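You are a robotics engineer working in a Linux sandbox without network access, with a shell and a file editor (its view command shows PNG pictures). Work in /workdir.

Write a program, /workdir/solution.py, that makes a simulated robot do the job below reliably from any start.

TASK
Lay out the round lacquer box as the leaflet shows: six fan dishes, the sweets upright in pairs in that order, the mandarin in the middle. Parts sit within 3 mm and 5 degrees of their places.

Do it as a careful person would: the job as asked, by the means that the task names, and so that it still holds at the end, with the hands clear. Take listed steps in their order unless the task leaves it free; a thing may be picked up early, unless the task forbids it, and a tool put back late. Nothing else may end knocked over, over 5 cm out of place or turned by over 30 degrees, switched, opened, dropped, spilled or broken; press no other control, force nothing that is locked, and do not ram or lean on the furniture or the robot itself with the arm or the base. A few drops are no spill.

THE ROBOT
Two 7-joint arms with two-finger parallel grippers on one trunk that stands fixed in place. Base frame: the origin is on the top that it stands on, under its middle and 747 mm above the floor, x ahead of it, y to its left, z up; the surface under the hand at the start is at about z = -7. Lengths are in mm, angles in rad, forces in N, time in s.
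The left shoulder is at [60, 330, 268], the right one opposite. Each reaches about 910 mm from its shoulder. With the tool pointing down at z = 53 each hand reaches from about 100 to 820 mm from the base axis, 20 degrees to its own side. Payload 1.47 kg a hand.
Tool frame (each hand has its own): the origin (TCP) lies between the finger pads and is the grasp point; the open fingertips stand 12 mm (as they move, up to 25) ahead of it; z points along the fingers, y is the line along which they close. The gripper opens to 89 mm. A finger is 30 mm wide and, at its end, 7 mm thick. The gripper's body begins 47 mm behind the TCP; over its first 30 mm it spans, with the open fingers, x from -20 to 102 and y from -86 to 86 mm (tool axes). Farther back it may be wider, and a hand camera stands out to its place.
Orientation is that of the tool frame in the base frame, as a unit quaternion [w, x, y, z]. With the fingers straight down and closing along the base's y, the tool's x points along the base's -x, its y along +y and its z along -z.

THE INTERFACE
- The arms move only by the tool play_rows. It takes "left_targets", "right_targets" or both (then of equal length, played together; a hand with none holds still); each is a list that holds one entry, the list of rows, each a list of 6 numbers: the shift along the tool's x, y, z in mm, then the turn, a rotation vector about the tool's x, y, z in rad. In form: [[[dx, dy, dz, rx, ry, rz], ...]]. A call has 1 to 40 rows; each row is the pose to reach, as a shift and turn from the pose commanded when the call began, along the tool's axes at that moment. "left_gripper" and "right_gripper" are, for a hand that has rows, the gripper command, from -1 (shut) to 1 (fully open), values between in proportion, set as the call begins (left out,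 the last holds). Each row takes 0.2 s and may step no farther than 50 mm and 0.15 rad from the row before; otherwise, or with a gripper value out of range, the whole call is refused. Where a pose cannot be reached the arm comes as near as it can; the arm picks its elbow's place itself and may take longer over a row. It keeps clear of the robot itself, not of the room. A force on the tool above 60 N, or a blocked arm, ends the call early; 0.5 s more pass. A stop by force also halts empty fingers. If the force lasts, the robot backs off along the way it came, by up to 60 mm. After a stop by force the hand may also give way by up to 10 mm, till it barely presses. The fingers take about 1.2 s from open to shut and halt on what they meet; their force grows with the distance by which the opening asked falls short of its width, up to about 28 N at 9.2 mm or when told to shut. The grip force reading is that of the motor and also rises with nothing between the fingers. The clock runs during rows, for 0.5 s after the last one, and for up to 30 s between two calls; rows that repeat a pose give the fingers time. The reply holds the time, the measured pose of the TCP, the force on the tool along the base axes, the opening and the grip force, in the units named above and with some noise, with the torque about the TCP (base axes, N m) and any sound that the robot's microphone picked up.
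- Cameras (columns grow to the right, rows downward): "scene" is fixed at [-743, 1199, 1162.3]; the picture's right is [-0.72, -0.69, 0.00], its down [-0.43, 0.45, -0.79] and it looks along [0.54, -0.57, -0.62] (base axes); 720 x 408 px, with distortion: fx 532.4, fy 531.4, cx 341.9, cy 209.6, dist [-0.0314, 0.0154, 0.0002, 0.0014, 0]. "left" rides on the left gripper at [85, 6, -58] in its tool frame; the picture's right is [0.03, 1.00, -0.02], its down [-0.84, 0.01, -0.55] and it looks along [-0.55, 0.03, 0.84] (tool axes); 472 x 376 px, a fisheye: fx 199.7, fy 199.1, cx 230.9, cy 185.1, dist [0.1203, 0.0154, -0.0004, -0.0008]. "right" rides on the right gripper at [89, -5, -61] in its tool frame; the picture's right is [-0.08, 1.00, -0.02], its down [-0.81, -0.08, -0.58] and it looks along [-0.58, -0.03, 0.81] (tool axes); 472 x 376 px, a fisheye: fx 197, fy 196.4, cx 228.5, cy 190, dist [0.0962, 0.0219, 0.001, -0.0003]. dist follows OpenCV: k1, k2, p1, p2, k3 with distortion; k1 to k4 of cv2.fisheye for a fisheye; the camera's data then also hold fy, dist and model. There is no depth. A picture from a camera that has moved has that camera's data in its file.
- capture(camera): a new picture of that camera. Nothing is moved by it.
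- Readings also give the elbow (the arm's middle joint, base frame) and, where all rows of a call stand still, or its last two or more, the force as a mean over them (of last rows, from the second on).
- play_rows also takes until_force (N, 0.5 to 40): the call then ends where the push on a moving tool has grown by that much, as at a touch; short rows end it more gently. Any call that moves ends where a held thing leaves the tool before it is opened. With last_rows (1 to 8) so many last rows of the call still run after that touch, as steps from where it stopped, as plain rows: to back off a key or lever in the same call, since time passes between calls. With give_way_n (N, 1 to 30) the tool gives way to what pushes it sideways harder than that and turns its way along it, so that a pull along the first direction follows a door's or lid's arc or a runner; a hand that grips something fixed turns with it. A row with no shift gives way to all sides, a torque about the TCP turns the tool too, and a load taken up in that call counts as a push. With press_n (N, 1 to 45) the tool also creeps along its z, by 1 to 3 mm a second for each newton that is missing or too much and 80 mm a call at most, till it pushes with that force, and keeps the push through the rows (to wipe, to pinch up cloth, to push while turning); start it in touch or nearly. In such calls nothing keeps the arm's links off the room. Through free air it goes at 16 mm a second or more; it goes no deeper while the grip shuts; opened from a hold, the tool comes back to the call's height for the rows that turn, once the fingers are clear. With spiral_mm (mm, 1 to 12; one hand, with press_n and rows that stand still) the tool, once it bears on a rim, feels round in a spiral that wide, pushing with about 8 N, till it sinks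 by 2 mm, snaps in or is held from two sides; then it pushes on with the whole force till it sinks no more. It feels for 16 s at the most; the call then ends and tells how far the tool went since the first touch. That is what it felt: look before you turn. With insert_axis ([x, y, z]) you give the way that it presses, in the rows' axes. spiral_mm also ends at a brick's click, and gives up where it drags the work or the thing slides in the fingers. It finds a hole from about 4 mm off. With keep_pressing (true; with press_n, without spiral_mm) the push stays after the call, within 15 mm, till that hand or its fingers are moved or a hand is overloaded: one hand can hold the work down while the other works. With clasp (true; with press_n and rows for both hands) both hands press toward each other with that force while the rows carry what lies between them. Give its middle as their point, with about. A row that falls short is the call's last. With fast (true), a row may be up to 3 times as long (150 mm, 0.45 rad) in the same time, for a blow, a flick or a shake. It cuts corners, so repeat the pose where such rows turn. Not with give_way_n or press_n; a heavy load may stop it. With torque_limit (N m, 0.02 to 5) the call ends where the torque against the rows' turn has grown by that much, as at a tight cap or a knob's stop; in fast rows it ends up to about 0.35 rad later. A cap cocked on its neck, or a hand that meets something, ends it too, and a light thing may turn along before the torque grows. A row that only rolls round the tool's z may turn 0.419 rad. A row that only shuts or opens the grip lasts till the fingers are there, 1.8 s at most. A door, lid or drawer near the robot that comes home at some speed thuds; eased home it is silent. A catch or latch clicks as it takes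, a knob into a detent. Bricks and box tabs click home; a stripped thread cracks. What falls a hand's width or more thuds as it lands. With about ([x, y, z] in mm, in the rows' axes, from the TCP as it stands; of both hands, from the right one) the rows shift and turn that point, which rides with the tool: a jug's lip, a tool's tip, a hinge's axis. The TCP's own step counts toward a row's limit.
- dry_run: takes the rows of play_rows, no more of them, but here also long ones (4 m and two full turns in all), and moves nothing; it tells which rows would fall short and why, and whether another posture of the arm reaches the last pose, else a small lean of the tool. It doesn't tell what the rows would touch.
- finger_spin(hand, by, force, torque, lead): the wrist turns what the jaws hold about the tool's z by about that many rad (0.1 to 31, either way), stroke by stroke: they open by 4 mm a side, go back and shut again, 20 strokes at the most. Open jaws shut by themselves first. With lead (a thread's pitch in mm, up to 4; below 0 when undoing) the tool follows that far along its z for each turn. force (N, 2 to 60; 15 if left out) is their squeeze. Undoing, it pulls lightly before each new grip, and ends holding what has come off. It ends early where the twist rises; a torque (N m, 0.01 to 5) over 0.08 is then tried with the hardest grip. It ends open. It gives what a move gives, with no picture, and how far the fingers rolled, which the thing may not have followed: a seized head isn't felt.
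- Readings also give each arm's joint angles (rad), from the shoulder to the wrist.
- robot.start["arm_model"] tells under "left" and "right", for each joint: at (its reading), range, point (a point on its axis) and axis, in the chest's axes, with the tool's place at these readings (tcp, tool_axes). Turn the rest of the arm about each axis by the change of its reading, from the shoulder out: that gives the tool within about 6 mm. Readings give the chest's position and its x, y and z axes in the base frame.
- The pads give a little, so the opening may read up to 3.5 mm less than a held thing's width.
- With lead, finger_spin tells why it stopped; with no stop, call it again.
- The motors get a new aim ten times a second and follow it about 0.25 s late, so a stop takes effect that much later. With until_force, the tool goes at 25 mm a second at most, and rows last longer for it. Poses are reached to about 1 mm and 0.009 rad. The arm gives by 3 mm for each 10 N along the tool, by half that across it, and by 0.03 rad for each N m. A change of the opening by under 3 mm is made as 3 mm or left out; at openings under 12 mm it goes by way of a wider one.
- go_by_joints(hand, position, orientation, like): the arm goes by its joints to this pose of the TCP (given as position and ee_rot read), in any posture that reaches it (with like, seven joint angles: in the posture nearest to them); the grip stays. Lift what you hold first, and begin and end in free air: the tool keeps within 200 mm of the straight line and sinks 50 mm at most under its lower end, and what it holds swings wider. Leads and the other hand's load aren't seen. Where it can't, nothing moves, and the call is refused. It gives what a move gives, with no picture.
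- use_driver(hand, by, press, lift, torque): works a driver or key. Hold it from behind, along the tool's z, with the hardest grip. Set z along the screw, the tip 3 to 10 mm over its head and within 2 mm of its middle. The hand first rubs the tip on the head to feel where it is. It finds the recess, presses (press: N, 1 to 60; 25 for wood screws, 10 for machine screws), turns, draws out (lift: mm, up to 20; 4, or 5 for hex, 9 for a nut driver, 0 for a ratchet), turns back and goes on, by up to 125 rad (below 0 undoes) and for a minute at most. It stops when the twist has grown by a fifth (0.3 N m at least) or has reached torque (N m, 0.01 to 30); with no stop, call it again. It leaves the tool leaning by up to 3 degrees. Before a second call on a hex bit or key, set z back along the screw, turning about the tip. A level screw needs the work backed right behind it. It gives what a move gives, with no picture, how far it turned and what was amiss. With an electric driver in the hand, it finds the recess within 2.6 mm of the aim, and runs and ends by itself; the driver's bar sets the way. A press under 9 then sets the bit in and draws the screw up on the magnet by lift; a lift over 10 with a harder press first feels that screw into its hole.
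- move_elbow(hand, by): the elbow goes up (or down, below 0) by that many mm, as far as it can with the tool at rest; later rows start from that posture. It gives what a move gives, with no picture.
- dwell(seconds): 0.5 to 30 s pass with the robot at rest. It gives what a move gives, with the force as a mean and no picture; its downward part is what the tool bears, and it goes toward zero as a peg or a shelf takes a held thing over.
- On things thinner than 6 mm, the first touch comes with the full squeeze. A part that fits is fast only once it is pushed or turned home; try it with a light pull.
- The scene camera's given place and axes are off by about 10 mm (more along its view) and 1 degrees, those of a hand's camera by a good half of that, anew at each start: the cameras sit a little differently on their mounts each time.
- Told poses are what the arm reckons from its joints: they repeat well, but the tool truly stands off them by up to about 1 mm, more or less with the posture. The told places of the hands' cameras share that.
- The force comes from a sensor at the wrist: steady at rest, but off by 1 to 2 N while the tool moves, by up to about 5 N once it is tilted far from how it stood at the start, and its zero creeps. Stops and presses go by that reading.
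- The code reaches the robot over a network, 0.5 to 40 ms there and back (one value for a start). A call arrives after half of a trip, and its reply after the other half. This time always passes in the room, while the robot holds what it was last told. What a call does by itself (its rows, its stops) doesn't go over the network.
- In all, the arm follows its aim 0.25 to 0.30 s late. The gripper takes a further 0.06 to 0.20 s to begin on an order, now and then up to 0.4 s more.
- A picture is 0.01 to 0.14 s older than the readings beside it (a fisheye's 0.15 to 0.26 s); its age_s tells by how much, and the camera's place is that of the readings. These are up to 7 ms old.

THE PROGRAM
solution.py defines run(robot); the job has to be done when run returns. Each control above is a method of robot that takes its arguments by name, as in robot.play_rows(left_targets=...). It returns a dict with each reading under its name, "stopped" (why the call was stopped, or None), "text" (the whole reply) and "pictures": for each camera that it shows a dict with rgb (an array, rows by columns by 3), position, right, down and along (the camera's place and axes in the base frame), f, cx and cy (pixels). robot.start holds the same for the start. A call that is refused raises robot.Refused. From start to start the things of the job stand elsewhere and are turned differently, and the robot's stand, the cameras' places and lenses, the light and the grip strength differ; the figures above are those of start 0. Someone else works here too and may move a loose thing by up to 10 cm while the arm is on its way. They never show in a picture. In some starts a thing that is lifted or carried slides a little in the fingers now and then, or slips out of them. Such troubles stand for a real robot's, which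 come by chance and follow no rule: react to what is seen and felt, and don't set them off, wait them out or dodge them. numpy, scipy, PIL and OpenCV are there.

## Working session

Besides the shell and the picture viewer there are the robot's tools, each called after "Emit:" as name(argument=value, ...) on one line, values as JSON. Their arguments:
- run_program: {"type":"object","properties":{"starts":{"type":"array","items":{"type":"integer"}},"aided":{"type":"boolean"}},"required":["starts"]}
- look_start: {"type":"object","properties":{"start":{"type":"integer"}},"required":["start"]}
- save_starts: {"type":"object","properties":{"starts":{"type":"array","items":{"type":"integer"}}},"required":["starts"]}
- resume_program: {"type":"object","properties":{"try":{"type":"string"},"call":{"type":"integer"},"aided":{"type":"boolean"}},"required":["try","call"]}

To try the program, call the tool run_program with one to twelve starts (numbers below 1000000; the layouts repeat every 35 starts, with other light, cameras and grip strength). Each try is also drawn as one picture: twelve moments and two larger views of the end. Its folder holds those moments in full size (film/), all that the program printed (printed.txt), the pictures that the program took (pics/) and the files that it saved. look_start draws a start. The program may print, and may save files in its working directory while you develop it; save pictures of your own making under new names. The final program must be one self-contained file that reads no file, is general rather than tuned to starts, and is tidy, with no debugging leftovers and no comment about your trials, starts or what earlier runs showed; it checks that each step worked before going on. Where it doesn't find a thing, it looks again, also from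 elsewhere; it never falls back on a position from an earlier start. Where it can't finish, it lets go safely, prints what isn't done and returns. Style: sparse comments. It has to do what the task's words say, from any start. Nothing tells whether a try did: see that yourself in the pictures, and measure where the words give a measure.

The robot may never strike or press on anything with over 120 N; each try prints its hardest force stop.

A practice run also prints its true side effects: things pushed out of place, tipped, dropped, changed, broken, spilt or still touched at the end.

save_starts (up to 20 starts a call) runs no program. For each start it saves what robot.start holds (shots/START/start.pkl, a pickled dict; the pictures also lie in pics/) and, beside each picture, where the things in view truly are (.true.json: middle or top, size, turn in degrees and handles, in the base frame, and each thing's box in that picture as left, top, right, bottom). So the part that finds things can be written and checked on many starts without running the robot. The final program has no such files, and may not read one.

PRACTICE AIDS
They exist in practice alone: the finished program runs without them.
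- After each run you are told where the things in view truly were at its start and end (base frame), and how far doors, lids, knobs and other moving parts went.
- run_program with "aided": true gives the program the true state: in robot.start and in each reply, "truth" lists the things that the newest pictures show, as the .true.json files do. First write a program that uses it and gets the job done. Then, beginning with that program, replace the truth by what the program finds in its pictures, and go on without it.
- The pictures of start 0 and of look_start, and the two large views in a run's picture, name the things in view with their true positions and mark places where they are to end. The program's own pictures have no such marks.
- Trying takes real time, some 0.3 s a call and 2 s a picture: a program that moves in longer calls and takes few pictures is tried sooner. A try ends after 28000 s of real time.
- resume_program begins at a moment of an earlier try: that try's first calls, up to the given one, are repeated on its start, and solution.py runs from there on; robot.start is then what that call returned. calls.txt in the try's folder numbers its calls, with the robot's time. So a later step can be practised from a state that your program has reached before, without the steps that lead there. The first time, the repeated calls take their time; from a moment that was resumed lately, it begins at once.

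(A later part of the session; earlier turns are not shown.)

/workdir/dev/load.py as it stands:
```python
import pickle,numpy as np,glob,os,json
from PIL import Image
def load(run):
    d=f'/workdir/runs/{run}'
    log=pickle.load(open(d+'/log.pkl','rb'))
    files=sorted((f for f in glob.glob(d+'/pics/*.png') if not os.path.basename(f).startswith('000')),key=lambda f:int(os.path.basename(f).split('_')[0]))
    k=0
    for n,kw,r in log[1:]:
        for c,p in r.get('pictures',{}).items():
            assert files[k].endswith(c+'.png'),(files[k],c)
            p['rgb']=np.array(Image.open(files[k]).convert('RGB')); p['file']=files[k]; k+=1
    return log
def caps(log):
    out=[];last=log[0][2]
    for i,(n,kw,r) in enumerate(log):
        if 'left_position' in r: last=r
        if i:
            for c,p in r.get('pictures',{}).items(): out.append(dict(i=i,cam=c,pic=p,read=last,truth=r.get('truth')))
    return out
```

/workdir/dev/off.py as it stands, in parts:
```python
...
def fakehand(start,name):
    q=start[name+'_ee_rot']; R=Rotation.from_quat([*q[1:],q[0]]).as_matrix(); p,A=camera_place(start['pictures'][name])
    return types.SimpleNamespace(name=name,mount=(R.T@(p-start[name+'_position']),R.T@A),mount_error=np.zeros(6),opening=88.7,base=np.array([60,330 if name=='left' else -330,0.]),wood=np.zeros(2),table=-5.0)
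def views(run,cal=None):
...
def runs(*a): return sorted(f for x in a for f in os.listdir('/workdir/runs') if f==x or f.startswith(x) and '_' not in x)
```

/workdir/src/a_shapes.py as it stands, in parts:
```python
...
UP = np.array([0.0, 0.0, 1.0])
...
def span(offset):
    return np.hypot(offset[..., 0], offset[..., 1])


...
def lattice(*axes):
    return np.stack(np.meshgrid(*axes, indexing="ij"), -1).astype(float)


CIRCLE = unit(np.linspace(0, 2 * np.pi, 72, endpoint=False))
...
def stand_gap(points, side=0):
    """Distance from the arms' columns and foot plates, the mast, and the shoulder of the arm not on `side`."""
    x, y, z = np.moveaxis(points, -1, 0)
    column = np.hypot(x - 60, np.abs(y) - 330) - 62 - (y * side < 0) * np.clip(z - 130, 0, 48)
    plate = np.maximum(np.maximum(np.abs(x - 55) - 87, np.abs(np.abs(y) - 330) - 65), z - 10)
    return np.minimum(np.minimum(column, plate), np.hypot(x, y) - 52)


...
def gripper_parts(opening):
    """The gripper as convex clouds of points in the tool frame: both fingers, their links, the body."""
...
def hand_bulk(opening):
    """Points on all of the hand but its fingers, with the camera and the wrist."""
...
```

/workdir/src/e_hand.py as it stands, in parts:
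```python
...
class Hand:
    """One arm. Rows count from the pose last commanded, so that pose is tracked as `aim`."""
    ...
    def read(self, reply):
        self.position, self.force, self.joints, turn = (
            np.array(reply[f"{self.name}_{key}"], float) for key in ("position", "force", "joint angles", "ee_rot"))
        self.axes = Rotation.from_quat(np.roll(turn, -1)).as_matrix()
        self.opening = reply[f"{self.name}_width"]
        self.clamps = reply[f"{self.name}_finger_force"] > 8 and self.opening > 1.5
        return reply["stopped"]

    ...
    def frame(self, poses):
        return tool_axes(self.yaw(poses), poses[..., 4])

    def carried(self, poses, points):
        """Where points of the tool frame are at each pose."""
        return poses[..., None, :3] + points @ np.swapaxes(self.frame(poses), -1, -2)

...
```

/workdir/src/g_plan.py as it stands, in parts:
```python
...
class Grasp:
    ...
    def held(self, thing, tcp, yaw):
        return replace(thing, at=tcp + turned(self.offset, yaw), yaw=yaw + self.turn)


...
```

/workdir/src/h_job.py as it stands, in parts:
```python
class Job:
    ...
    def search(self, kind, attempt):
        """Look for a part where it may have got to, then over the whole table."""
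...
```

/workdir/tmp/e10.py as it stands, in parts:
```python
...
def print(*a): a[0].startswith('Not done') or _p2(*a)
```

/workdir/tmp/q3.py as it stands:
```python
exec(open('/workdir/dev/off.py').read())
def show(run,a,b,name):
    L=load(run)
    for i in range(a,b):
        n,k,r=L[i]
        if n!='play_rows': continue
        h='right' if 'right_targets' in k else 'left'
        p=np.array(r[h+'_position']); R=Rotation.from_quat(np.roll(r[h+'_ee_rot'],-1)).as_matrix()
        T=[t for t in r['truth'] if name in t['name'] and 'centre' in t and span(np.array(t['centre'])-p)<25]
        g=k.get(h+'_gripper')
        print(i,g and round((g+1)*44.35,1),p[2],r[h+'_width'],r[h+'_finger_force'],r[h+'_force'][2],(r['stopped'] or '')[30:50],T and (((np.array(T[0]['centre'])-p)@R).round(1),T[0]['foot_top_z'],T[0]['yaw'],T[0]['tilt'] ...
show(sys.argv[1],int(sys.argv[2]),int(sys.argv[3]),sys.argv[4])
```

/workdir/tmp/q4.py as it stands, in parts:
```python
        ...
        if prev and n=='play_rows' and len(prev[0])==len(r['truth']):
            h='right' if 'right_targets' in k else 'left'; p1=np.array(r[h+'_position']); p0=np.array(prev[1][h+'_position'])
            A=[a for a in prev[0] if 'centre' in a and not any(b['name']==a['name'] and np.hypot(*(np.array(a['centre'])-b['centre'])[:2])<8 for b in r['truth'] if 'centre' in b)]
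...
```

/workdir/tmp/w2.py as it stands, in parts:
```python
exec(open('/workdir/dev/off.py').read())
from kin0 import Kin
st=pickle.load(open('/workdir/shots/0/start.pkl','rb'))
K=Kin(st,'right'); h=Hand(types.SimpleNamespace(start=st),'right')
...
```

```bash
cd /workdir && mkdir -p data && for s in 0 1 2 3; do cp runs/029_start$s/map.pkl data/map$s.pkl; done; cat > tmp/w3.py <<'E'
exec(open('/workdir/dev/off.py').read())
st=pickle.load(open('/workdir/shots/0/start.pkl','rb'))
H={n:Hand(types.SimpleNamespace(start=st),n) for n in('left','right')}
M=sum((pickle.load(open(f'/workdir/data/map{s}.pkl','rb')) for s in range(4)),[])
def mine(h,line,op):
    bulk=h.carried(line,hand_bulk(op)); g=stand_gap(bulk,h.side).min(-1)
    fl=span(line[...,:3]-247*h.frame(line)[...,2]-h.base)
    return g,fl
G={}
for n,tag,op,az,z,roll,tilt,line,k,why in M:
    if tag!=sys.argv[1] or len(sys.argv)>2 and (op,z)!=(int(sys.argv[2]),int(sys.argv[3])): continue
    g,fl=mine(H[n],line,op); r0=220 if tag=='mast' else 250
    G.setdefault((tag,op,z,tilt) if tag=='own' else (n,op,round(abs(az),1),tilt),[]).append((roll,f'{roll:.1f}:'+('ok' if k is None else f'X{why.split()[-1][0]}' if k<=0 else f'{r0-5*k}{why.split()[-1][0]}'+(f'g{g[k]:.0f}' if g[k]<45 else f'f{fl[k]:.0f}' if tag=='own' else f'G{g[k]:.0f}'))))
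for k,v in G.items(): print(k,*[x[1] for x in sorted(v)])
print({m[-1] for m in M})
E
python tmp/w3.py own 73 40;  python tmp/w3.py own 73 100; python tmp/w3.py other; python tmp/w3.py mast
```

```text
('own', 73, 40, -0.5) 1.8:145bg9 2.0:125bg-0 2.1:125bg11 2.2:120bg17 2.4:120bg25 2.6:105bg21 2.7:110bg34 2.9:95bg25 3.0:95bg30 3.2:90bg28 3.3:85bg20 3.5:100bg29 3.6:100bg24 3.8:115bg28 3.9:115bg20 4.1:125bg21 4.2:125bg10 4.4:130bg3 4.5:135bg-2
('own', 73, 40, -0.35) 1.8:150bg10 2.0:125bg-6 2.1:125bg4 2.2:120bg12 2.4:120bg21 2.6:105bg17 2.7:115bg34 2.9:90bg13 3.0:95bg17 3.2:90bg12 3.3:90bg12 3.5:100bg23 3.6:100bg20 3.8:120bg29 3.9:115bg16 4.1:120bg10 4.2:120bg-1 4.4:140bg6 4.5:140bg-1
('own', 73, 40, -0.2) 1.8:155bg12 2.0:145bg7 2.1:140sg10 2.2:130sg12 2.4:130bg24 2.6:125bg28 2.7:125bg30 2.9:125bg33 3.0:120bg26 3.2:115sg21 3.3:120bg26 3.5:120bg28 3.6:120sg25 3.8:125bg28 3.9:135bg26 4.1:135sg15 4.2:140bg9 4.4:150bg11 4.5:150sg6
('own', 73, 40, 0.0) 0.3:200bg33 0.4:170sg9 0.6:190bg37 0.8:170sg32 0.9:180bf180 1.1:170sg30 1.2:170sg25 1.4:170sg24
('own', 73, 40, 0.2) 0.3:155bg-1 0.4:140bg-12 0.6:150sg6 0.8:135bg6 0.9:145sg24 1.1:140bg9 1.2:150bg11 1.4:155bg11 5.0:155bg12 5.1:145sg7 5.3:150bg20 5.4:135bg17 5.6:145sg12 5.7:130bg-12 5.9:150sg-3
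('own', 73, 40, 0.35) 0.3:140bg-6 0.4:130bg-13 0.6:125bg-11 0.8:120bg-5 0.9:120sg7 1.1:125bg3 1.2:125sg-7 1.4:150bg9 5.0:140bg0 5.1:135bg3 5.3:120sg1 5.4:120bg6 5.6:120sg-6 5.7:120bg-16 5.9:135bg-9
('own', 73, 40, 0.5) 0.3:120bg-13 0.4:115bg-18 0.6:115bg-13 0.8:120bg-2 0.9:120bg7 1.1:125bg10 1.2:130bg3 1.4:145bg8 5.0:130bg-5 5.1:130bg5 5.3:125bg12 5.4:120bg6 5.6:115bg-7 5.7:115bg-14 5.9:120bg-13
('own', 73, 40, 0.65) 0.3:105bg-14 0.4:110bg-10 0.6:120bg1 0.8:120bg5 0.9:120bg10 1.1:125bg17 1.2:130bg10 1.4:140bg8 5.0:130bg0 5.1:130bg11 5.3:125bg19 5.4:125bg14 5.6:115bg-1 5.7:115bg-4 5.9:110bg-10
('own', 73, 40, 0.85) 0.3:100bg2 0.4:115bg14 0.6:115bg13 0.8:125bg23 0.9:125bg24 1.1:125bg22 1.2:125bg14 1.4:130bg6 5.0:130bg7 5.1:130bg19 5.3:125bg23 5.4:125bg24 5.6:120bg18 5.7:120bg18 5.9:105bg4
{'the arm would meet the other arm', "the arm would meet the robot's body", 'joint 2, 4 at its end (1 is at the shoulder)', 'joint 4, 7 at its end (1 is at the shoulder)', 'joint 4 at its end (1 is at the shoulder)', 'the arm is stretched'}
('own', 73, 100, -0.5) 1.8:130bg-5 2.0:125bg-0 2.1:125bg11 2.2:120bg17 2.4:120bg25 2.6:110bg25 2.7:110bg34 2.9:100bg30 3.0:100bg35 3.2:95bg33 3.3:90bg25 3.5:105bg34 3.6:105bg29 3.8:120bg33 3.9:120bg24 4.1:125bg21 4.2:125bg10 4.4:130bg3 4.5:130bg-6
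('own', 73, 100, -0.35) 1.8:135bg-5 2.0:125bg-6 2.1:125bg4 2.2:120bg12 2.4:120bg21 2.6:110bg21 2.7:110bg30 2.9:95bg18 3.0:95bg17 3.2:90bg12 3.3:90bg12 3.5:105bg28 3.6:105bg25 3.8:115bg24 3.9:115bg16 4.1:125bg14 4.2:125bg3 4.4:130bg-3 4.5:130bg-10
('own', 73, 100, -0.2) 1.8:140bg-3 2.0:125bg-12 2.1:125bg-3 2.2:120bg4 2.4:120bg16 2.6:110bg13 2.7:110bg15 2.9:105bg13 3.0:100bg6 3.2:100bg6 3.3:105bg11 3.5:105bg13 3.6:105bg10 3.8:115bg18 3.9:115bg11 4.1:125bg7 4.2:125bg-4 4.4:135bg-4 4.5:135bg-9
('own', 73, 100, 0.0) 0.3:175sg8 0.4:155bg-5 0.6:165sg14 0.8:140sg8 0.9:140sg11 1.1:140sg2 1.2:140sg-4 1.4:145bg-1
('own', 73, 100, 0.2) 0.3:150bg-6 0.4:145bg-7 0.6:125bg-15 0.8:120bg-5 0.9:120bg3 1.1:125bg-4 1.2:125bg-13 1.4:140bg-3 5.0:135bg-8 5.1:130bg-7 5.3:125bg-2 5.4:125bg9 5.6:120sg-7 5.7:125bg-16 5.9:145bg-8
('own', 73, 100, 0.35) 0.3:135bg-11 0.4:130bg-13 0.6:120bg-15 0.8:120bg-5 0.9:125bg11 1.1:125bg3 1.2:130bg-3 1.4:135bg-5 5.0:130bg-9 5.1:125bg-6 5.3:125bg4 5.4:125bg10 5.6:120bg-6 5.7:125bg-12 5.9:130bg-14
('own', 73, 100, 0.5) 0.3:115bg-18 0.4:115bg-18 0.6:110bg-18 0.8:120bg-2 0.9:130bg16 1.1:125bg10 1.2:125bg-1 1.4:130bg-6 5.0:130bg-5 5.1:125bg0 5.3:125bg12 5.4:125bg11 5.6:120bg-2 5.7:115bg-14 5.9:115bg-18
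('own', 73, 100, 0.65) 0.3:100bg-19 0.4:115bg-5 0.6:110bg-9 0.8:120bg5 0.9:120bg10 1.1:125bg17 1.2:125bg5 1.4:130bg-1 5.0:130bg0 5.1:125bg7 5.3:125bg19 5.4:125bg14 5.6:120bg4 5.7:115bg-4 5.9:105bg-15
('own', 73, 100, 0.85) 0.3:95bg-3 0.4:110bg9 0.6:110bg8 0.8:120bg18 0.9:120bg19 1.1:125bg22 1.2:125bg14 1.4:130bg6 5.0:130bg7 5.1:125bg15 5.3:120bg19 5.4:120bg19 5.6:115bg13 5.7:115bg13 5.9:100bg-1
{"the arm would meet the robot's body", 'joint 4, 7 at its end (1 is at the shoulder)', 'the arm would meet the other arm', 'joint 4 at its end (1 is at the shoulder)', 'the arm is stretched', 'joint 2, 4 at its end (1 is at the shoulder)'}
('right', 20, 0.3, -0.3) 0.5:115ag-14 1.1:100ag-15 1.7:100ag-15 2.3:110ag-17 2.9:140bg-8 3.5:165ag-10 4.1:195ag-23 4.7:215ag-24 5.3:215ag-6 5.9:180ag7
('right', 20, 0.3, 0.8) 0.5:Xs 1.1:Xa 1.7:Xa 2.3:Xa 2.9:140bg9 3.5:105bg-23 4.1:105bg-18 4.7:105bg-10 5.3:Xs 5.9:Xs
('right', 20, 0.9, -0.3) 0.5:105ag-10 1.1:105ag-10 1.7:115ag-13 2.3:140ag-10 2.9:175ag-5 3.5:220ag-0 4.1:Xa 4.7:235ag15 5.3:175ag6 5.9:125ag-13
('right', 20, 0.9, 0.8) 0.5:Xa 1.1:Xa 1.7:Xa 2.3:125bg-4 2.9:100bg-28 3.5:100bg-22 4.1:100bg-17 4.7:100bg-27 5.3:120bg-5 5.9:165sg22
('right', 20, 1.4, -0.3) 0.5:95ag-20 1.1:115ag-13 1.7:150ag-1 2.3:195ag11 2.9:235ag11 3.5:Xa 4.1:195ag-17 4.7:145ag-20 5.3:Xb 5.9:235bg-31
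('right', 20, 1.4, 0.8) 0.5:Xa 1.1:205ag-6 1.7:Xb 2.3:Xb 2.9:90bg-32 3.5:90bg-25 4.1:90bg-37 4.7:115bg-10 5.3:135bg-6 5.9:Xa
('right', 73, 0.3, 0) 0.5:155ag-7 1.1:145ag-16 1.7:145ag-15 2.3:145ag-15 2.9:155ag-6 3.5:145ag-17 4.1:160ag-2 4.7:175bg11 5.3:145ag-16 5.9:160ag-1
('right', 73, 0.3, 0.5) 0.5:Xs 1.1:245ag-10 1.7:Xa 2.3:Xa 2.9:160bg4 3.5:125bg-0 4.1:120bg-26 4.7:120bg-20 5.3:120bg-22 5.9:Xs
('right', 73, 0.9, 0) 0.5:170ag9 1.1:170ag10 1.7:170ag10 2.3:170ag9 2.9:170ag8 3.5:170ag8 4.1:170ag6 4.7:170ag9 5.3:170ag10 5.9:170ag10
('right', 73, 0.9, 0.5) 0.5:Xa 1.1:Xa 1.7:Xa 2.3:150bg-1 2.9:115bg-13 3.5:115bg-31 4.1:115bg-26 4.7:115bg-25 5.3:140bg4 5.9:160bg-4
('right', 73, 1.4, 0) 0.5:170ag10 1.1:170ag9 1.7:170ag8 2.3:170ag8 2.9:170ag8 3.5:170ag5 4.1:170ag10 4.7:170ag10 5.3:170ag9 5.9:170ag8
('right', 73, 1.4, 0.5) 0.5:Xa 1.1:175ag-28 1.7:145bg-4 2.3:Xb 2.9:110bg-36 3.5:110bg-31 4.1:110bg-30 4.7:135bg-1 5.3:170ag4 5.9:Xa
('left', 20, 0.3, -0.3) 0.5:195ag10 1.1:240ag9 1.7:240ag4 2.3:215ag5 2.9:180ag12 3.5:145ag2 4.1:120ag-4 4.7:105ag-10 5.3:110ag-7 5.9:125ag-8
('left', 20, 0.3, 0.8) 0.5:Xs 1.1:Xs 1.7:100bg-15 2.3:105bg-20 2.9:105bg-22 3.5:145bg10 4.1:Xa 4.7:Xa 5.3:Xa 5.9:Xs
('left', 20, 0.9, -0.3) 0.5:120bg-23 1.1:160ag-14 1.7:220ag-4 2.3:Xa 2.9:225ag11 3.5:180ag8 4.1:140ag-6 4.7:115ag-11 5.3:95ag-20 5.9:90bg-25
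('left', 20, 0.9, 0.8) 0.5:155sg22 1.1:115bg-11 1.7:100bg-26 2.3:95bg-20 2.9:100bg-24 3.5:100bg-27 4.1:135bg3 4.7:Xa 5.3:Xa 5.9:Xa
('left', 20, 1.4, -0.3) 0.5:Xb 1.1:Xb 1.7:135ag-35 2.3:170ag-47 2.9:Xa 3.5:210ag-9 4.1:180ag5 4.7:135ag-11 5.3:95ag-30 5.9:85bg-30
('left', 20, 1.4, 0.8) 0.5:Xa 1.1:135ag2 1.7:110bg-16 2.3:90bg-35 2.9:90bg-25 3.5:Xb 4.1:Xb 4.7:Xb 5.3:175ag-39 5.9:Xa
('left', 73, 0.3, 0) 0.5:170ag8 1.1:170ag8 1.7:175ag11 2.3:170ag9 2.9:170ag10 3.5:170ag10 4.1:170ag9 4.7:170ag8 5.3:170ag8 5.9:170ag8
('left', 73, 0.3, 0.5) 0.5:Xs 1.1:115bg-29 1.7:120bg-20 2.3:115bg-29 2.9:130bg2 3.5:165bg2 4.1:Xa 4.7:Xa 5.3:Xa 5.9:Xs
('left', 73, 0.9, 0) 0.5:170ag10 1.1:170ag9 1.7:170ag8 2.3:170ag6 2.9:170ag8 3.5:170ag9 4.1:170ag10 4.7:170ag9 5.3:170ag8 5.9:170ag8
('left', 73, 0.9, 0.5) 0.5:160bg2 1.1:130bg2 1.7:110bg-33 2.3:115bg-25 2.9:115bg-30 3.5:120bg-2 4.1:155bg-4 4.7:Xa 5.3:Xa 5.9:Xa
('left', 73, 1.4, 0) 0.5:155ag-5 1.1:155ag-5 1.7:155ag-6 2.3:155ag-7 2.9:165bg1 3.5:160ag-2 4.1:160ag-1 4.7:160ag-0 5.3:155ag-5 5.9:160ag-1
('left', 73, 1.4, 0.5) 0.5:230ag3 1.1:155ag-4 1.7:125bg-3 2.3:110bg-33 2.9:110bg-30 3.5:105bg-40 4.1:Xb 4.7:145bg-11 5.3:170ag-45 5.9:Xa
{'the arm is stretched', 'the arm would meet the other arm', "the arm would meet the robot's body", 'joint 2, 4 at its end (1 is at the shoulder)', 'joint 4, 7 at its end (1 is at the shoulder)', 'joint 4 at its end (1 is at the shoulder)'}
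('right', 20, 0.8, 0) 0.5:85bg-37 1.1:85bg-37 1.7:70bg-33 2.3:65bg-39 2.9:70bg-34 3.5:80bg-38 4.1:90bg-29 4.7:75bg-24 5.3:115bg-42 5.9:100bg-38
('right', 20, 0.3, 0) 0.5:70bg-28 1.1:65bg-35 1.7:70bg-33 2.3:75bg-30 2.9:90bg-23 3.5:80bg-26 4.1:75bg-49 4.7:120bg-31 5.3:75bg-26 5.9:90bg-30
('right', 73, 0.8, 0) 0.5:100bg-34 1.1:105bg-31 1.7:80bg-23 2.3:65bg-39 2.9:75bg-29 3.5:95bg-30 4.1:110bg-24 4.7:90bg-11 5.3:115bg-42 5.9:100bg-38
('right', 73, 0.3, 0) 0.5:90bg-12 1.1:65bg-35 1.7:70bg-33 2.3:90bg-18 2.9:110bg-22 3.5:95bg-22 4.1:75bg-49 4.7:120bg-31 5.3:85bg-16 5.9:105bg-31
('left', 20, 0.8, 0) 0.5:115bg-42 1.1:100bg-39 1.7:80bg-24 2.3:90bg-24 2.9:75bg-33 3.5:70bg-33 4.1:65bg-36 4.7:70bg-29 5.3:90bg-30 5.9:80bg-39
('left', 20, 0.3, 0) 0.5:85bg-37 1.1:75bg-26 1.7:120bg-34 2.3:70bg-45 2.9:80bg-34 3.5:90bg-29 4.1:70bg-32 4.7:65bg-34 5.3:65bg-33 5.9:75bg-28
('left', 73, 0.8, 0) 0.5:115bg-42 1.1:100bg-39 1.7:90bg-17 2.3:110bg-17 2.9:95bg-20 3.5:70bg-33 4.1:65bg-36 4.7:85bg-15 5.3:110bg-24 5.9:95bg-32
('left', 73, 0.3, 0) 0.5:100bg-35 1.1:85bg-22 1.7:120bg-34 2.3:70bg-45 2.9:95bg-31 3.5:105bg-31 4.1:90bg-11 4.7:65bg-34 5.3:65bg-33 5.9:95bg-20
{'joint 4 at its end (1 is at the shoulder)', "the arm would meet the robot's body", 'the arm is stretched', 'joint 2, 4 at its end (1 is at the shoulder)', 'the arm would meet the other arm', 'joint 4, 7 at its end (1 is at the shoulder)'}
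```

```bash
cd /workdir && cat > tmp/w4.py <<'E'
exec(open('/workdir/dev/off.py').read())
st=pickle.load(open('/workdir/shots/0/start.pkl','rb'))
H={n:Hand(types.SimpleNamespace(start=st),n) for n in('left','right')}
M=sum((pickle.load(open(f'/workdir/data/map{s}.pkl','rb')) for s in range(4)),[])
def parts(op):
    g=gripper_parts(op)
    return dict(fing=np.concatenate(g[:2]),link=np.concatenate(g[2:4]),body=g[4],knuck=lattice([-20, 20], np.array([-1, 1]) * (62 + 0.27 * op), [-47, -77]).reshape(-1,3),cam=lattice([45, 68, 102], [-25, 0, 25], [-47, -75]).reshape(-1,3),
      **{f'w{z}':52*CIRCLE[::3]-z*UP for z in(95,150,210,270)})
for tg in('own','other'):
  R={}
  for n,tag,op,az,z,roll,tilt,line,k,why in M:
    if tag!=tg or k is None or k<=0: continue
    h=H[n]; c=h.base if tag=='own' else h.base*[1,-1,1]
    for name,P in parts(op).items():
        Q=h.carried(line[k-1],P); d=span(Q-c)
        for b in range(9):
            m=(Q[:,2]//40==b)
            if m.any(): R[name,b]=min(R.get((name,b),999),d[m].min())
  for name in parts(20): print(tg,name,[round(R.get((name,b),0)) for b in range(9)])
for n,tag,op,az,z,roll,tilt,line,k,why in M:
    if tag=='own' and z==40 and n=='right' and tilt in(-0.5,0.85) and k:
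        h=H[n]; print(op,tilt,round(roll,1),250-5*k,why[-5:],{name:round(span(h.carried(line[k],P)-h.base).min()) for name,P in parts(op).items()}.values())
E
python tmp/w4.py | sed 's/dict_values//'
```

```text
own fing [71, 76, 72, 84, 0, 0, 0, 0, 0]
own link [94, 73, 74, 72, 73, 0, 0, 0, 0]
own body [0, 95, 67, 75, 78, 0, 0, 0, 0]
own knuck [0, 87, 59, 54, 58, 0, 0, 0, 0]
own cam [173, 132, 50, 48, 48, 56, 0, 0, 0]
own w95 [0, 144, 109, 78, 86, 73, 0, 0, 0]
own w150 [0, 0, 171, 139, 96, 121, 84, 0, 0]
own w210 [0, 0, 0, 213, 180, 128, 111, 93, 0]
own w270 [0, 0, 0, 0, 256, 223, 174, 123, 136]
other fing [62, 68, 0, 0, 0, 0, 0, 0, 0]
other link [92, 69, 69, 71, 0, 0, 0, 0, 0]
other body [0, 76, 68, 0, 0, 0, 0, 0, 0]
other knuck [0, 63, 60, 0, 0, 0, 0, 0, 0]
other cam [0, 82, 65, 43, 66, 0, 0, 0, 0]
other w95 [0, 94, 80, 69, 0, 0, 0, 0, 0]
other w150 [0, 0, 86, 74, 80, 0, 0, 0, 0]
other w210 [0, 0, 0, 97, 73, 71, 81, 0, 0]
other w270 [0, 0, 0, 0, 134, 89, 67, 67, 0]
20 -0.5 1.8 130  body ([104, 79, 79, 69, 137, 97, 113, 133, 155])
20 -0.5 2.1 115  body ([87, 83, 77, 71, 141, 95, 116, 140, 165])
20 -0.5 2.4 100  body ([70, 75, 80, 79, 142, 90, 114, 141, 168])
20 -0.5 2.7 100  body ([70, 83, 96, 99, 153, 96, 122, 150, 178])
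20 -0.5 3.0 95  body ([69, 86, 99, 113, 157, 95, 121, 150, 178])
20 -0.5 3.3 95  body ([69, 86, 99, 112, 156, 95, 121, 150, 178])
20 -0.5 3.6 100  body ([70, 83, 95, 97, 153, 96, 121, 149, 178])
20 -0.5 3.9 100  body ([70, 75, 79, 78, 142, 90, 113, 140, 167])
20 -0.5 4.2 100  body ([72, 69, 63, 58, 127, 80, 102, 126, 152])
20 -0.5 4.5 125  body ([99, 74, 74, 63, 131, 91, 108, 128, 150])
20 0.85 0.3 105  body ([73, 100, 121, 128, 69, 140, 181, 226, 271])
20 0.85 0.6 105  body ([72, 91, 108, 109, 65, 133, 172, 216, 260])
20 0.85 0.9 105  body ([75, 82, 90, 89, 66, 121, 159, 201, 245])
20 0.85 1.2 105  body ([77, 76, 73, 67, 73, 105, 140, 181, 223])
20 0.85 5.1 110  body ([82, 81, 78, 72, 77, 110, 145, 186, 228])
20 0.85 5.4 105  body ([74, 83, 91, 90, 66, 122, 159, 202, 246])
20 0.85 5.7 105  body ([72, 91, 108, 110, 65, 133, 173, 217, 261])
73 -0.5 1.8 145  body ([93, 88, 94, 71, 150, 111, 126, 146, 167])
73 -0.5 2.1 125  body ([76, 77, 86, 73, 150, 104, 125, 149, 174])
73 -0.5 2.4 120  body ([77, 87, 97, 93, 161, 109, 133, 159, 187])
73 -0.5 2.7 110  body ([78, 96, 105, 110, 163, 106, 132, 160, 188])
73 -0.5 3.0 95  body ([76, 92, 99, 120, 157, 95, 121, 150, 178])
73 -0.5 3.3 85  body ([66, 82, 89, 112, 146, 85, 111, 140, 168])
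73 -0.5 3.6 100  body ([68, 86, 95, 102, 153, 96, 121, 149, 178])
73 -0.5 3.9 115  body ([71, 82, 92, 89, 155, 104, 127, 154, 181])
73 -0.5 4.2 125  body ([76, 76, 85, 72, 149, 104, 124, 148, 172])
73 -0.5 4.5 135  body ([83, 77, 84, 60, 140, 101, 116, 136, 158])
73 0.85 0.3 100  body ([73, 101, 117, 129, 64, 135, 176, 221, 266])
73 0.85 0.6 115  body ([75, 101, 116, 118, 75, 142, 182, 225, 270])
73 0.85 0.9 125  body ([77, 92, 107, 101, 86, 139, 176, 218, 261])
73 0.85 1.2 125  body ([74, 77, 90, 76, 92, 122, 156, 196, 236])
73 0.85 5.1 130  body ([79, 83, 96, 81, 97, 127, 161, 201, 241])
73 0.85 5.4 125  body ([77, 93, 108, 103, 86, 140, 177, 219, 262])
73 0.85 5.7 120  body ([80, 106, 121, 123, 80, 147, 187, 231, 275])
```

```bash
cd /workdir && ./nt 025_start29 187 230; python tmp/q3.py 025_start29 196 210 dish | cut -c1-160; grep -n "cocoa\|PRINT" runs/025_start3/notes.txt | grep -v track | sed -E 's/ +/ /g' | cut -c1-170
```

```text
187/p34 PLAN dish right 1.16 [306.4 -43.8 36.9 2. 0.2] (5,) [227.9 -487.8 44.7 5.7 0.2] [-3.4 -1.1 -36.9] 72.24
191/p35 track dish True 1.00 E[-0.2 0.6 0.7] 0.6deg
193/p35 lower 0.24 [-0.5 0. -0.7] None
195/p35 grip 48.24 58.90 26.20
200/p36 box True 0.75 E[0.8 1.5 1.8] 0.7deg
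201/p36 held (array([3.2, -0.8, -10.]), 7)
202/p36 lower 0.58 [-0.4 0. -0.8] None
205/p36 lower 8.38 [-0.5 0.5 0.1] stop4
209/p36 lower 9.58 [-0.6 0.5 0.1] stop3
213/p36 lower 7.88 [0.3 0.4 -0.2] stop3
217/p36 lower 9.88 [-0.1 0.3 -0.6] stop4
221/p36 lower 7.48 [-0.7 0.2 0.3] stop4
221/p36 PRINT Trying again: the dish does not go into its place
224/p36 STOP stop18 the held thing left the tool; the commanded pose is now the measured one [-0.7 -0.1 -1.]
228/p36 lower 0.14 [-0.6 -0.1 -0.3] None
230/p36 grip 65.24 65.50 0.00
196 None 77.5 58.9 26.6 -1.0  (array([-2.4,  1.5, 27.6]), [39.0, 61.0], -15.0, 0)
197 None 111.9 58.9 27.2 -1.0  (array([-2.1,  1.4, 28. ]), [73.0, 95.0], -15.0, 0)
198 None 112.5 56.4 26.1 -0.8  (array([-5.5,  1.2, 29. ]), [65.0, 101.0], 99.0, 7)
199 None 77.4 56.4 26.9 -1.0  (array([-5.6,  1. , 28.9]), [30.0, 66.0], 99.0, 7)
201 None 77.3 56.4 26.9 -0.8  (array([-5.8,  1. , 28.7]), [30.0, 65.0], 99.0, 7)
202 None 57.4 56.4 26.7 -0.8  (array([-5.4,  0.9, 28.9]), [10.0, 46.0], 99.0, 7)
203 None 51.5 56.4 26.7 -0.8  the force on the to (array([-5.4,  0.9, 29. ]), [4.0, 40.0], 98.0, 7)
204 None 47.4 56.4 25.8 -0.1  the force on the to (array([-5.8,  1.9, 28.8]), [0.0, 36.0], 99.0, 7)
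205 None 47.2 56.4 26.4 0.1  the force on the to (array([-6. ,  1.8, 28.6]), [0.0, 36.0], 99.0, 7)
206 None 50.3 56.4 26.6 -1.1  (array([-6. ,  1.6, 28.7]), [3.0, 39.0], 98.0, 7)
207 None 50.5 56.4 26.2 -0.5  (array([-5. ,  1.1, 29.1]), [3.0, 39.0], 98.0, 7)
208 None 48.4 56.4 26.3 0.2  the force on the to (array([-5.4,  1.2, 28.9]), [1.0, 37.0], 98.0, 7)
209 None 48.4 56.4 26.4 0.1  the force on the to (array([-5.5,  1.1, 28.9]), [0.0, 37.0], 98.0, 7)
241:469/p68 PLAN cocoa right 1.13 [ 258. -540.6 37.6 5. 0. ] (2, -1) [ 372.5 -269.3 46.4 4.8 0. ] [ 8. 0. -33.4] 46.43
255:492/p71 MISS cocoa (2, -1) True [-3.8 -1.9] E[-0.5 0.2 -0.2]
257:496/p71 PUSH cocoa right 5.39 [ 394.3 -278.2 42.2 4.2 0.2] (2, -1) [ 397.5 -279.3 42.2 4.2 0.2] [ 7.7 -19.3 -30.3] 70.94
263:500/p72 MISS cocoa (2, -1) True [-3.7 -2. ] E[-0.7 0.3 -0.2]
270:508/p73 MISS cocoa (2, -1) True [-1.6 -2.9] E[-0.7 -0.7 -0.5]
271:509/p73 PUSH cocoa right 5.04 [ 391.9 -268.6 41.9 4.8 0.2] (2, -1) [ 394.6 -267.8 41.9 4.8 0.2] [ 7.7 -19.3 -30.3] 70.94
277:512/p74 MISS cocoa (2, -1) True [-1.6 -2.8] E[-0.3 -0.6 -0.3]
284:520/p75 MISS cocoa (2, -1) True [-0.2 -2.6] E[ 0. 0.2 -0.4]
290:523/p76 MISS cocoa (2, -1) True [-0.2 -2.7] E[ 0. 0.2 -0.4]
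296:525/p77 MISS cocoa (2, -1) True [-0.1 -2.7] E[ 0. 0.2 -0.4]
302:527/p78 MISS cocoa (2, -1) True [-0.1 -2.7] E[ 0. 0.2 -0.4]
303:528/p78 PLAN cocoa right 1.44 [ 387.6 -630.7 37.6 5.5 0. ] (2, 1) [ 363.6 -250.9 46.7 5. 0. ] [ -8. 0. -33.4] 46.43
317:551/p81 MISS cocoa (2, 1) True [-3. 0.1] E[-0.6 0.4 0. ]
319:555/p81 PUSH cocoa right 0.63 [ 378.9 -239.5 41.2 5.1 0. ] (2, 1) [ 382.2 -237.1 41.2 5.1 0. ] [ -8. -19.3 -29. ] 70.94
324:559/p82 MISS cocoa (2, 1) True [-2.9 0.1] E[-0.7 0.4 -0.2]
330:567/p83 MISS cocoa (2, 1) True [-1.1 0.1] E[-0.8 -0.4 -0.2]
546:867/p121 MISS cocoa (2, -1) True [-0.3 -2.7] E[ 0.4 -0. 0.4]
548:870/p121 PRINT Trying again: no grasp is in reach
```

```bash
cd /workdir && cat > tmp/k6.py <<'E'
import re,sys,os,numpy as np,collections
np.set_printoptions(precision=2,suppress=True,linewidth=190)
R=sorted(f for x in sys.argv[1:] for f in os.listdir('runs') if f.startswith(x)); G=collections.defaultdict(list)
F=lambda s:np.array(s.replace(',',' ').split(),float)
for r in R:
    if not os.path.exists(f'runs/{r}/notes.txt'): continue
    last=None; seen=set()
    for l in open(f'runs/{r}/notes.txt'):
        if ' PLAN ' in l: last='put'; held=None
        if ' PUSH ' in l: last=None
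        m=re.search(r'held \(array\(\[([^\]]*)',l)
        if m: held=F(m[1])
        m=re.search(r'MISS (\w+) +\((\d), (-?1)\) True \[([^\]]*)\] (?:E\[([^\]]*)\])?',l)
        if m and last:
            last=None; e=F(m[4])*[1,int(m[3])]; k='cookie' if m[1] in('cocoa','almon') else 'taro' if m[1]=='taro' else 'ball'
            G[k,m[2] in seen].append(e); seen.add(m[2])
            if held is not None: G[k,'held'].append(held[:2])
for k,v in sorted(G.items(),key=str):
    v=np.array(v); print(k,len(v),v.mean(0),v.std(0),np.sort(v[:,1 if k[1]!='held' else 0])[[0,1,2,-3,-2,-1]])
E
python tmp/k6.py 023 024 025; grep -h -B3 "left the tool; the commanded pose is now the measured one \[\|has not arrived\|slipped" runs/02[1-5]*/notes.txt | grep "PRINT\|STOP\|held" | sed -E 's/ +/ /g' | cut -c1-100 | uniq | head -60
```

```text
('ball', 'held') 72 [-0.14  0.01] [0.56 0.48] [-1.3 -1.3 -1.3  0.8  0.8  1.2]
('ball', False) 36 [-1.32  0.07] [0.81 1.05] [-1.9 -1.6 -1.6  1.1  2.2  3.2]
('ball', True) 37 [-1.72 -0.28] [0.91 0.83] [-2.6 -1.9 -1.9  0.8  0.8  1.4]
('cookie', 'held') 36 [-0.05 -0.01] [0.68 0.53] [-2.  -1.7 -1.5  0.8  0.9  1.2]
('cookie', False) 24 [-2.47  0.13] [0.67 0.74] [-1.1 -1.1 -0.8  1.   1.   1.9]
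('cookie', True) 25 [-2.29 -0.34] [0.67 0.94] [-1.6 -1.6 -1.5  0.6  0.7  2.7]
('taro', False) 11 [-1.98  0.05] [0.48 0.74] [-1.5 -0.9 -0.7  0.5  0.7  1.2]
('taro', True) 13 [-1.55 -0.05] [1.23 0.41] [-0.7 -0.7 -0.4  0.4  0.5  0.6]
152/p37 STOP stopped in row 4 (right hand): the held thing left the tool; the commanded pose is now 
197/p48 STOP stopped in row 11 (right hand): the held thing left the tool; the commanded pose is now
306/p72 STOP stopped in row 11 (right hand): the held thing left the tool; the commanded pose is now
145/p36 STOP stopped in row 11 (right hand): the held thing left the tool; the commanded pose is now
367/p36 STOP stopped in row 3 (left hand): the held thing left the tool; the commanded pose is now t
368/p36 STOP stopped in row 4 (left hand): the held thing left the tool; the commanded pose is now t
374/p36 STOP stopped in row 4 (left hand): the held thing left the tool; the commanded pose is now t
106/p23 STOP stopped in row 6 (right hand): the held thing left the tool; the commanded pose is now 
312/p30 STOP stopped in row 6 (right hand): the held thing left the tool; the commanded pose is now 
224/p34 STOP stopped in row 1 (right hand): the held thing left the tool; the commanded pose is now 
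316/p37 STOP stopped in row 1 (right hand): the held thing left the tool; the commanded pose is now 
414/p40 STOP stopped in row 1 (right hand): the held thing left the tool; the commanded pose is now 
229/p40 STOP stopped in row 3 (right hand): the held thing left the tool; the commanded pose is now 
126/p24 STOP stopped in row 6 (right hand): the held thing left the tool; the commanded pose is now 
316/p54 PRINT Trying again: the sesame ball has not arrived
386/p61 PRINT Trying again: the green tea ball has not arrived
201/p40 STOP stopped in row 5 (right hand): the held thing left the tool; the commanded pose is now 
781/p109 PRINT Trying again: the almond cookie has not arrived
106/p23 STOP stopped in row 8 (right hand): the held thing left the tool; the commanded pose is now 
331/p45 STOP stopped in row 4 (left hand): the held thing left the tool; the commanded pose is now t
221/p36 PRINT Trying again: the dish does not go into its place
224/p36 STOP stopped in row 18 (right hand): the held thing left the tool; the commanded pose is now
123/p31 STOP stopped in row 7 (right hand): the held thing left the tool; the commanded pose is now 
498/p80 PRINT Trying again: the cocoa cookie has not arrived
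```

```bash
cd /workdir && cat dev/load.py; cat > tmp/k7.py <<'E'
exec(open('/workdir/dev/off.py').read())
for r in runs(*sys.argv[1:]):
    f=f'/workdir/runs/{r}/log.pkl'
    if not os.path.exists(f): continue
    L=pickle.load(open(f,'rb')); N=open(f'/workdir/runs/{r}/notes.txt').read().split('\n')
    plans=[(int(l.split('/')[0]),l.split()[2],l.split(']')[0].split()[-1]) for l in N if ' PLAN ' in l]
    out=[]
    for i,(n,k,x) in enumerate(L):
        if 'left the tool' in (x.get('stopped') or ''):
            h='right' if 'right_targets' in k else 'left'; p=np.array(x[h+'_position']); pl=[q for q in plans if q[0]<=i][-1:]
            T=[t for j in range(i,min(i+12,len(L))) for t in L[j][2].get('truth') or [] if 'centre' in t]
            b=[t for t in T if 'lacquer' in t['name']]; T=[t for t in x.get('truth') or [] if 'centre' in t and 'lacquer' not in t['name']]
            t=min(T,key=lambda t:span(t['centre']-p)) if T else None
            out.append(f"{i} {pl} z{p[2]:.0f} w{x[h+'_width']} box{span(b[0]['centre']-p) if b else 0:.0f} {t and (t['name'][:5],round(span(t['centre']-p)),t['tilt'])}")
    print(r,len(plans),*out,sep=' | ')
E
python tmp/k7.py 02 | cut -c1-300
```

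```text
import pickle,numpy as np,glob,os,json
from PIL import Image
def load(run):
    d=f'/workdir/runs/{run}'
    log=pickle.load(open(d+'/log.pkl','rb'))
    files=sorted((f for f in glob.glob(d+'/pics/*.png') if not os.path.basename(f).startswith('000')),key=lambda f:int(os.path.basename(f).split('_')[0]))
    k=0
    for n,kw,r in log[1:]:
        for c,p in r.get('pictures',{}).items():
            assert files[k].endswith(c+'.png'),(files[k],c)
            p['rgb']=np.array(Image.open(files[k]).convert('RGB')); p['file']=files[k]; k+=1
    return log
def caps(log):
    out=[];last=log[0][2]
    for i,(n,kw,r) in enumerate(log):
        if 'left_position' in r: last=r
        if i:
            for c,p in r.get('pictures',{}).items(): out.append(dict(i=i,cam=c,pic=p,read=last,truth=r.get('truth')))
    return out
020_start0 | 0 | 93 [] z33 w29.9 box354 ('sesam', 0, 0) | 164 [] z33 w29.3 box282 ('green', 1, 0) | 183 [] z73 w28.7 box242 ('green', 2, 0) | 217 [] z76 w27.5 box262 ('rose ', 4, 0)
020_start71 | 0 | 131 [] z36 w31.1 box209 ('cocoa', 1, 0)
020_start75 | 0 | 197 [] z35 w26.8 box292 ('green', 2, 0) | 199 [] z75 w28.0 box292 ('rose ', 56, 0) | 216 [] z31 w25.5 box323 ('rose ', 1, 0) | 248 [] z28 w26.8 box327 ('cocoa', 79, 0) | 283 [] z29 w28.8 box241 ('green', 41, 122) | 300 [] z31 w30.8 box272 ('almon', 1, 0)
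021_start0 | 0 | 99 [] z33 w35.1 box190 ('sesam', 2, 0) | 151 [] z34 w31.3 box280 ('green', 1, 0) | 152 [] z64 w30.4 box281 ('green', 2, 0) | 231 [] z34 w32.5 box227 ('cocoa', 1, 0) | 252 [] z33 w29.3 box337 ('rose ', 1, 0) | 277 [] z33 w30.7 box262 ('rose ', 1, 0) | 396 [] z34 w30.4 box368 ('almon'
021_start12 | 0 | 93 [] z36 w36.8 box334 ('sesam', 1, 0) | 168 [] z37 w35.5 box228 ('green', 2, 0) | 197 [] z36 w29.4 box277 ('cocoa', 1, 0) | 223 [] z36 w31.7 box308 ('cocoa', 2, 0) | 232 [] z36 w30.1 box308 ('cocoa', 0, 0) | 286 [] z36 w28.5 box237 ('rose ', 1, 0) | 306 [] z36 w29.4 box211 ('almon
021_start71 | 0 | 117 [] z37 w30.4 box282 ('sesam', 1, 0) | 145 [] z37 w28.8 box218 ('green', 2, 0) | 180 [] z36 w31.1 box209 ('cocoa', 1, 0) | 213 [] z36 w32.4 box226 ('cocoa', 2, 0) | 290 [] z36 w29.2 box303 ('sesam', 52, 0)
021_start75 | 0
022_start15 | 0
022_start28 | 0 | 244 [] z32 w31.7 box343 ('cocoa', 9, 0) | 257 [] z32 w26.8 box343 ('cocoa', 10, 0) | 264 [] z33 w29.9 box343 ('cocoa', 10, 0) | 277 [] z32 w33.7 box343 ('cocoa', 11, 0)
022_start30 | 0 | 213 [] z28 w26.2 box354 ('cocoa', 11, 0) | 286 [] z29 w31.5 box274 ('cocoa', 10, 0) | 334 [] z29 w20.9 box210 ('sesam', 8, 0) | 407 [] z28 w25.8 box274 ('rose ', 8, 0)
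022_start4 | 0 | 211 [] z31 w27.6 box410 ('cocoa', 10, 0) | 218 [] z30 w26.4 box410 ('cocoa', 9, 0) | 255 [] z30 w33.2 box217 ('cocoa', 10, 0) | 274 [] z31 w28.4 box217 ('cocoa', 10, 0) | 322 [] z31 w30.8 box350 ('sesam', 9, 0) | 365 [] z30 w28.4 box342 ('rose ', 11, 0) | 367 [] z34 w26.4 box342 ('r
023_start0 | 0 | 92 [] z34 w29.9 box190 ('sesam', 2, 0) | 124 [] z35 w30.4 box354 ('sesam', 0, 0) | 153 [] z35 w36.5 box275 ('green', 8, 0) | 166 [] z35 w29.9 box274 ('green', 7, 0) | 175 [] z35 w29.9 box275 ('green', 7, 0) | 188 [] z35 w33.6 box233 ('green', 10, 0) | 205 [] z35 w30.7 box233 ('green
023_start12 | 0 | 95 [] z38 w37.8 box334 ('sesam', 1, 0) | 106 [] z38 w28.8 box334 ('sesam', 1, 0) | 108 [] z38 w33.3 box334 ('sesam', 1, 0) | 117 [] z38 w28.8 box335 ('sesam', 1, 0) | 128 [] z37 w28.8 box372 ('sesam', 1, 0) | 157 [] z37 w28.5 box346 ('green', 7, 0) | 190 [] z38 w32.3 box235 ('green
023_start15 | 0 | 156 [] z31 w27.2 box268 ('sesam', 1, 0) | 165 [] z31 w31.1 box268 ('sesam', 1, 0) | 174 [] z31 w25.9 box268 ('sesam', 1, 0) | 187 [] z31 w28.4 box336 ('green', 7, 0) | 192 [] z31 w32.8 box336 ('green', 8, 0) | 213 [] z32 w30.4 box197 ('green', 7, 0) | 218 [] z32 w35.3 box198 ('gree
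023_start28 | 0 | 145 [] z32 w29.7 box187 ('sesam', 0, 0) | 150 [] z32 w30.4 box187 ('sesam', 1, 0) | 155 [] z32 w30.4 box187 ('sesam', 1, 0) | 168 [] z32 w34.8 box196 ('green', 9, 0) | 189 [] z32 w38.7 box196 ('green', 8, 0) | 210 [] z32 w30.4 box261 ('green', 8, 0) | 227 [] z29 w32.3 box301 ('coco
023_start30 | 0 | 166 [] z29 w31.2 box258 ('sesam', 0, 0) | 171 [] z29 w25.5 box258 ('sesam', 0, 0) | 184 [] z29 w25.5 box338 ('green', 12, 0) | 221 [] z29 w25.5 box240 ('green', 9, 0) | 246 [] z28 w27.7 box266 ('cocoa', 9, 0) | 296 [] z29 w27.0 box205 ('rose ', 4, 0) | 337 [] z29 w28.5 box270 ('ros
023_start32 | 0 | 120 [] z29 w25.6 box343 ('sesam', 1, 0) | 151 [] z29 w26.0 box217 ('sesam', 0, 0) | 176 [] z29 w27.3 box390 ('green', 8, 0) | 201 [] z29 w26.9 box281 ('green', 8, 0) | 218 [] z29 w31.9 box281 ('green', 8, 0) | 231 [] z27 w27.9 box372 ('cocoa', 8, 0) | 272 [] z27 w27.5 box252 ('coco
023_start4 | 0 | 126 [] z31 w28.0 box345 ('sesam', 0, 0) | 147 [] z30 w27.2 box392 ('sesam', 1, 0) | 184 [] z33 w26.4 box346 ('green', 9, 0) | 197 [] z31 w29.2 box347 ('green', 9, 0) | 222 [] z31 w28.0 box377 ('green', 9, 0) | 279 [] z30 w27.6 box215 ('cocoa', 9, 0) | 305 [] z31 w32.4 box342 ('rose 
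023_start9 | 0 | 95 [] z38 w25.9 box265 ('sesam', 0, 0) | 126 [] z38 w25.9 box185 ('green', 7, 0) | 128 [] z38 w26.2 box185 ('green', 7, 0) | 251 [] z38 w24.8 box230 ('sesam', 52, 0) | 276 [] z38 w28.0 box185 ('green', 71, 0) | 281 [] z38 w26.9 box185 ('green', 71, 0) | 290 [] z39 w20.3 box185 ('gre
024_start0 | 23 | 350 [(343, 'green', '0.')] z34 w30.4 box274 ('green', 9, 0) | 351 [(343, 'green', '0.')] z34 w29.9 box274 ('green', 9, 0) | 498 [(491, 'rose', '0.')] z35 w38.0 box315 ('rose ', 8, 0) | 639 [(632, 'taro', '0.')] z34 w30.4 box315 ('sesam', 239, 0)
024_start1 | 21 | 318 [(310, 'sesam', '0.')] z37 w30.0 box296 ('sesam', 7, 0) | 513 [(506, 'cocoa', '0.')] z35 w33.2 box246 ('cocoa', 8, 0) | 648 [(640, 'rose', '0.8')] z36 w31.2 box312 ('rose ', 13, 0)
024_start4 | 24 | 297 [(287, 'sesam', '0.')] z30 w25.6 box353 ('sesam', 8, 0) | 439 [(425, 'green', '0.')] z37 w26.0 box76 ('green', 9, 0) | 469 [(462, 'green', '0.')] z29 w29.2 box364 ('green', 8, 0) | 548 [(540, 'cocoa', '0.')] z29 w35.2 box396 ('cocoa', 9, 0) | 601 [(594, 'rose', '0.')] z30 w26.4
024_start7 | 20 | 370 [(359, 'green', '0.')] z30 w34.0 box283 ('green', 8, 0) | 461 [(454, 'cocoa', '0.')] z29 w32.0 box332 ('cocoa', 10, 0) | 513 [(506, 'cocoa', '0.')] z30 w30.1 box297 ('cocoa', 9, 0) | 552 [(544, 'rose', '0.')] z30 w28.4 box231 ('rose ', 9, 0) | 608 [(599, 'rose', '0.')] z31 w29.
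025_start1 | 20 | 328 [(317, 'sesam', '0.2')] z39 w30.8 box247 ('sesam', 4, 0) | 563 [(556, 'rose', '0.8')] z36 w30.8 box284 ('rose ', 13, 0)
025_start10 | 24 | 367 [(359, 'green', '0.')] z34 w30.5 box225 ('green', 7, 0) | 414 [(397, 'green', '0.')] z41 w30.0 box89 ('green', 9, 0) | 443 [(427, 'green', '0.')] z40 w28.8 box88 ('green', 7, 0)
025_start13 | 19 | 333 [(326, 'green', '0.')] z38 w27.6 box201 ('green', 8, 0) | 372 [(365, 'green', '0.')] z37 w33.2 box357 ('green', 9, 0) | 412 [(405, 'cocoa', '0.')] z36 w38.0 box336 ('cocoa', 8, 0) | 571 [(564, 'almon', '0.3')] z37 w30.0 box268 ('almon', 59, 0) | 668 [(660, 'taro', '0.3')] z39 
025_start15 | 24 | 201 [(192, 'dish', '0.')] z71 w46.8 box296 ('fan d', 7, 0) | 409 [(402, 'sesam', '0.')] z30 w25.9 box268 ('sesam', 8, 0) | 490 [(481, 'green', '0.')] z31 w27.5 box332 ('green', 8, 0) | 640 [(633, 'rose', '0.7')] z31 w32.8 box179 ('rose ', 9, 0) | 842 [(834, 'almon', '0.8')] z28 w2
025_start24 | 29 | 106 [(93, 'dish', '0.3')] z80 w49.0 box243 ('fan d', 5, 0) | 331 [(321, 'dish', '0.')] z72 w48.2 box213 ('fan d', 5, 0)
025_start29 | 6 | 224 [(187, 'dish', '0.2')] z112 w47.1 box302 ('fan d', 70, 0)
025_start3 | 20 | 275 [(267, 'sesam', '0.')] z38 w34.5 box251 ('sesam', 8, 0) | 422 [(415, 'green', '0.')] z38 w29.2 box224 ('green', 9, 0) | 752 [(742, 'taro', '0.3')] z40 w29.2 box198 ('sesam', 113, 0)
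025_start30 | 19 | 123 [(113, 'dish', '0.3')] z71 w0.0 box268 ('fan d', 17, 18) | 374 [(367, 'sesam', '0.')] z28 w25.5 box207 ('sesam', 8, 0) | 686 [(679, 'almon', '0.5')] z29 w27.7 box346 ('sesam', 270, 0)
025_start33 | 19 | 296 [(289, 'green', '0.')] z39 w29.9 box309 ('green', 7, 0)
025_start5 | 20 | 361 [(354, 'green', '0.')] z28 w33.5 box217 ('green', 8, 0) | 478 [(471, 'cocoa', '0.3')] z29 w28.3 box256 ('cocoa', 1, 0) | 521 [(511, 'cocoa', '0.2')] z29 w35.1 box252 ('cocoa', 4, 0) | 597 [(590, 'rose', '0.')] z28 w34.8 box341 ('rose ', 8, 0) | 697 [(689, 'almon', '0.7')] z28 w
026_start4 | 0
027_start4 | 0
028_start4 | 0
029_start0 | 0
029_start1 | 0
029_start2 | 0
029_start3 | 0
```

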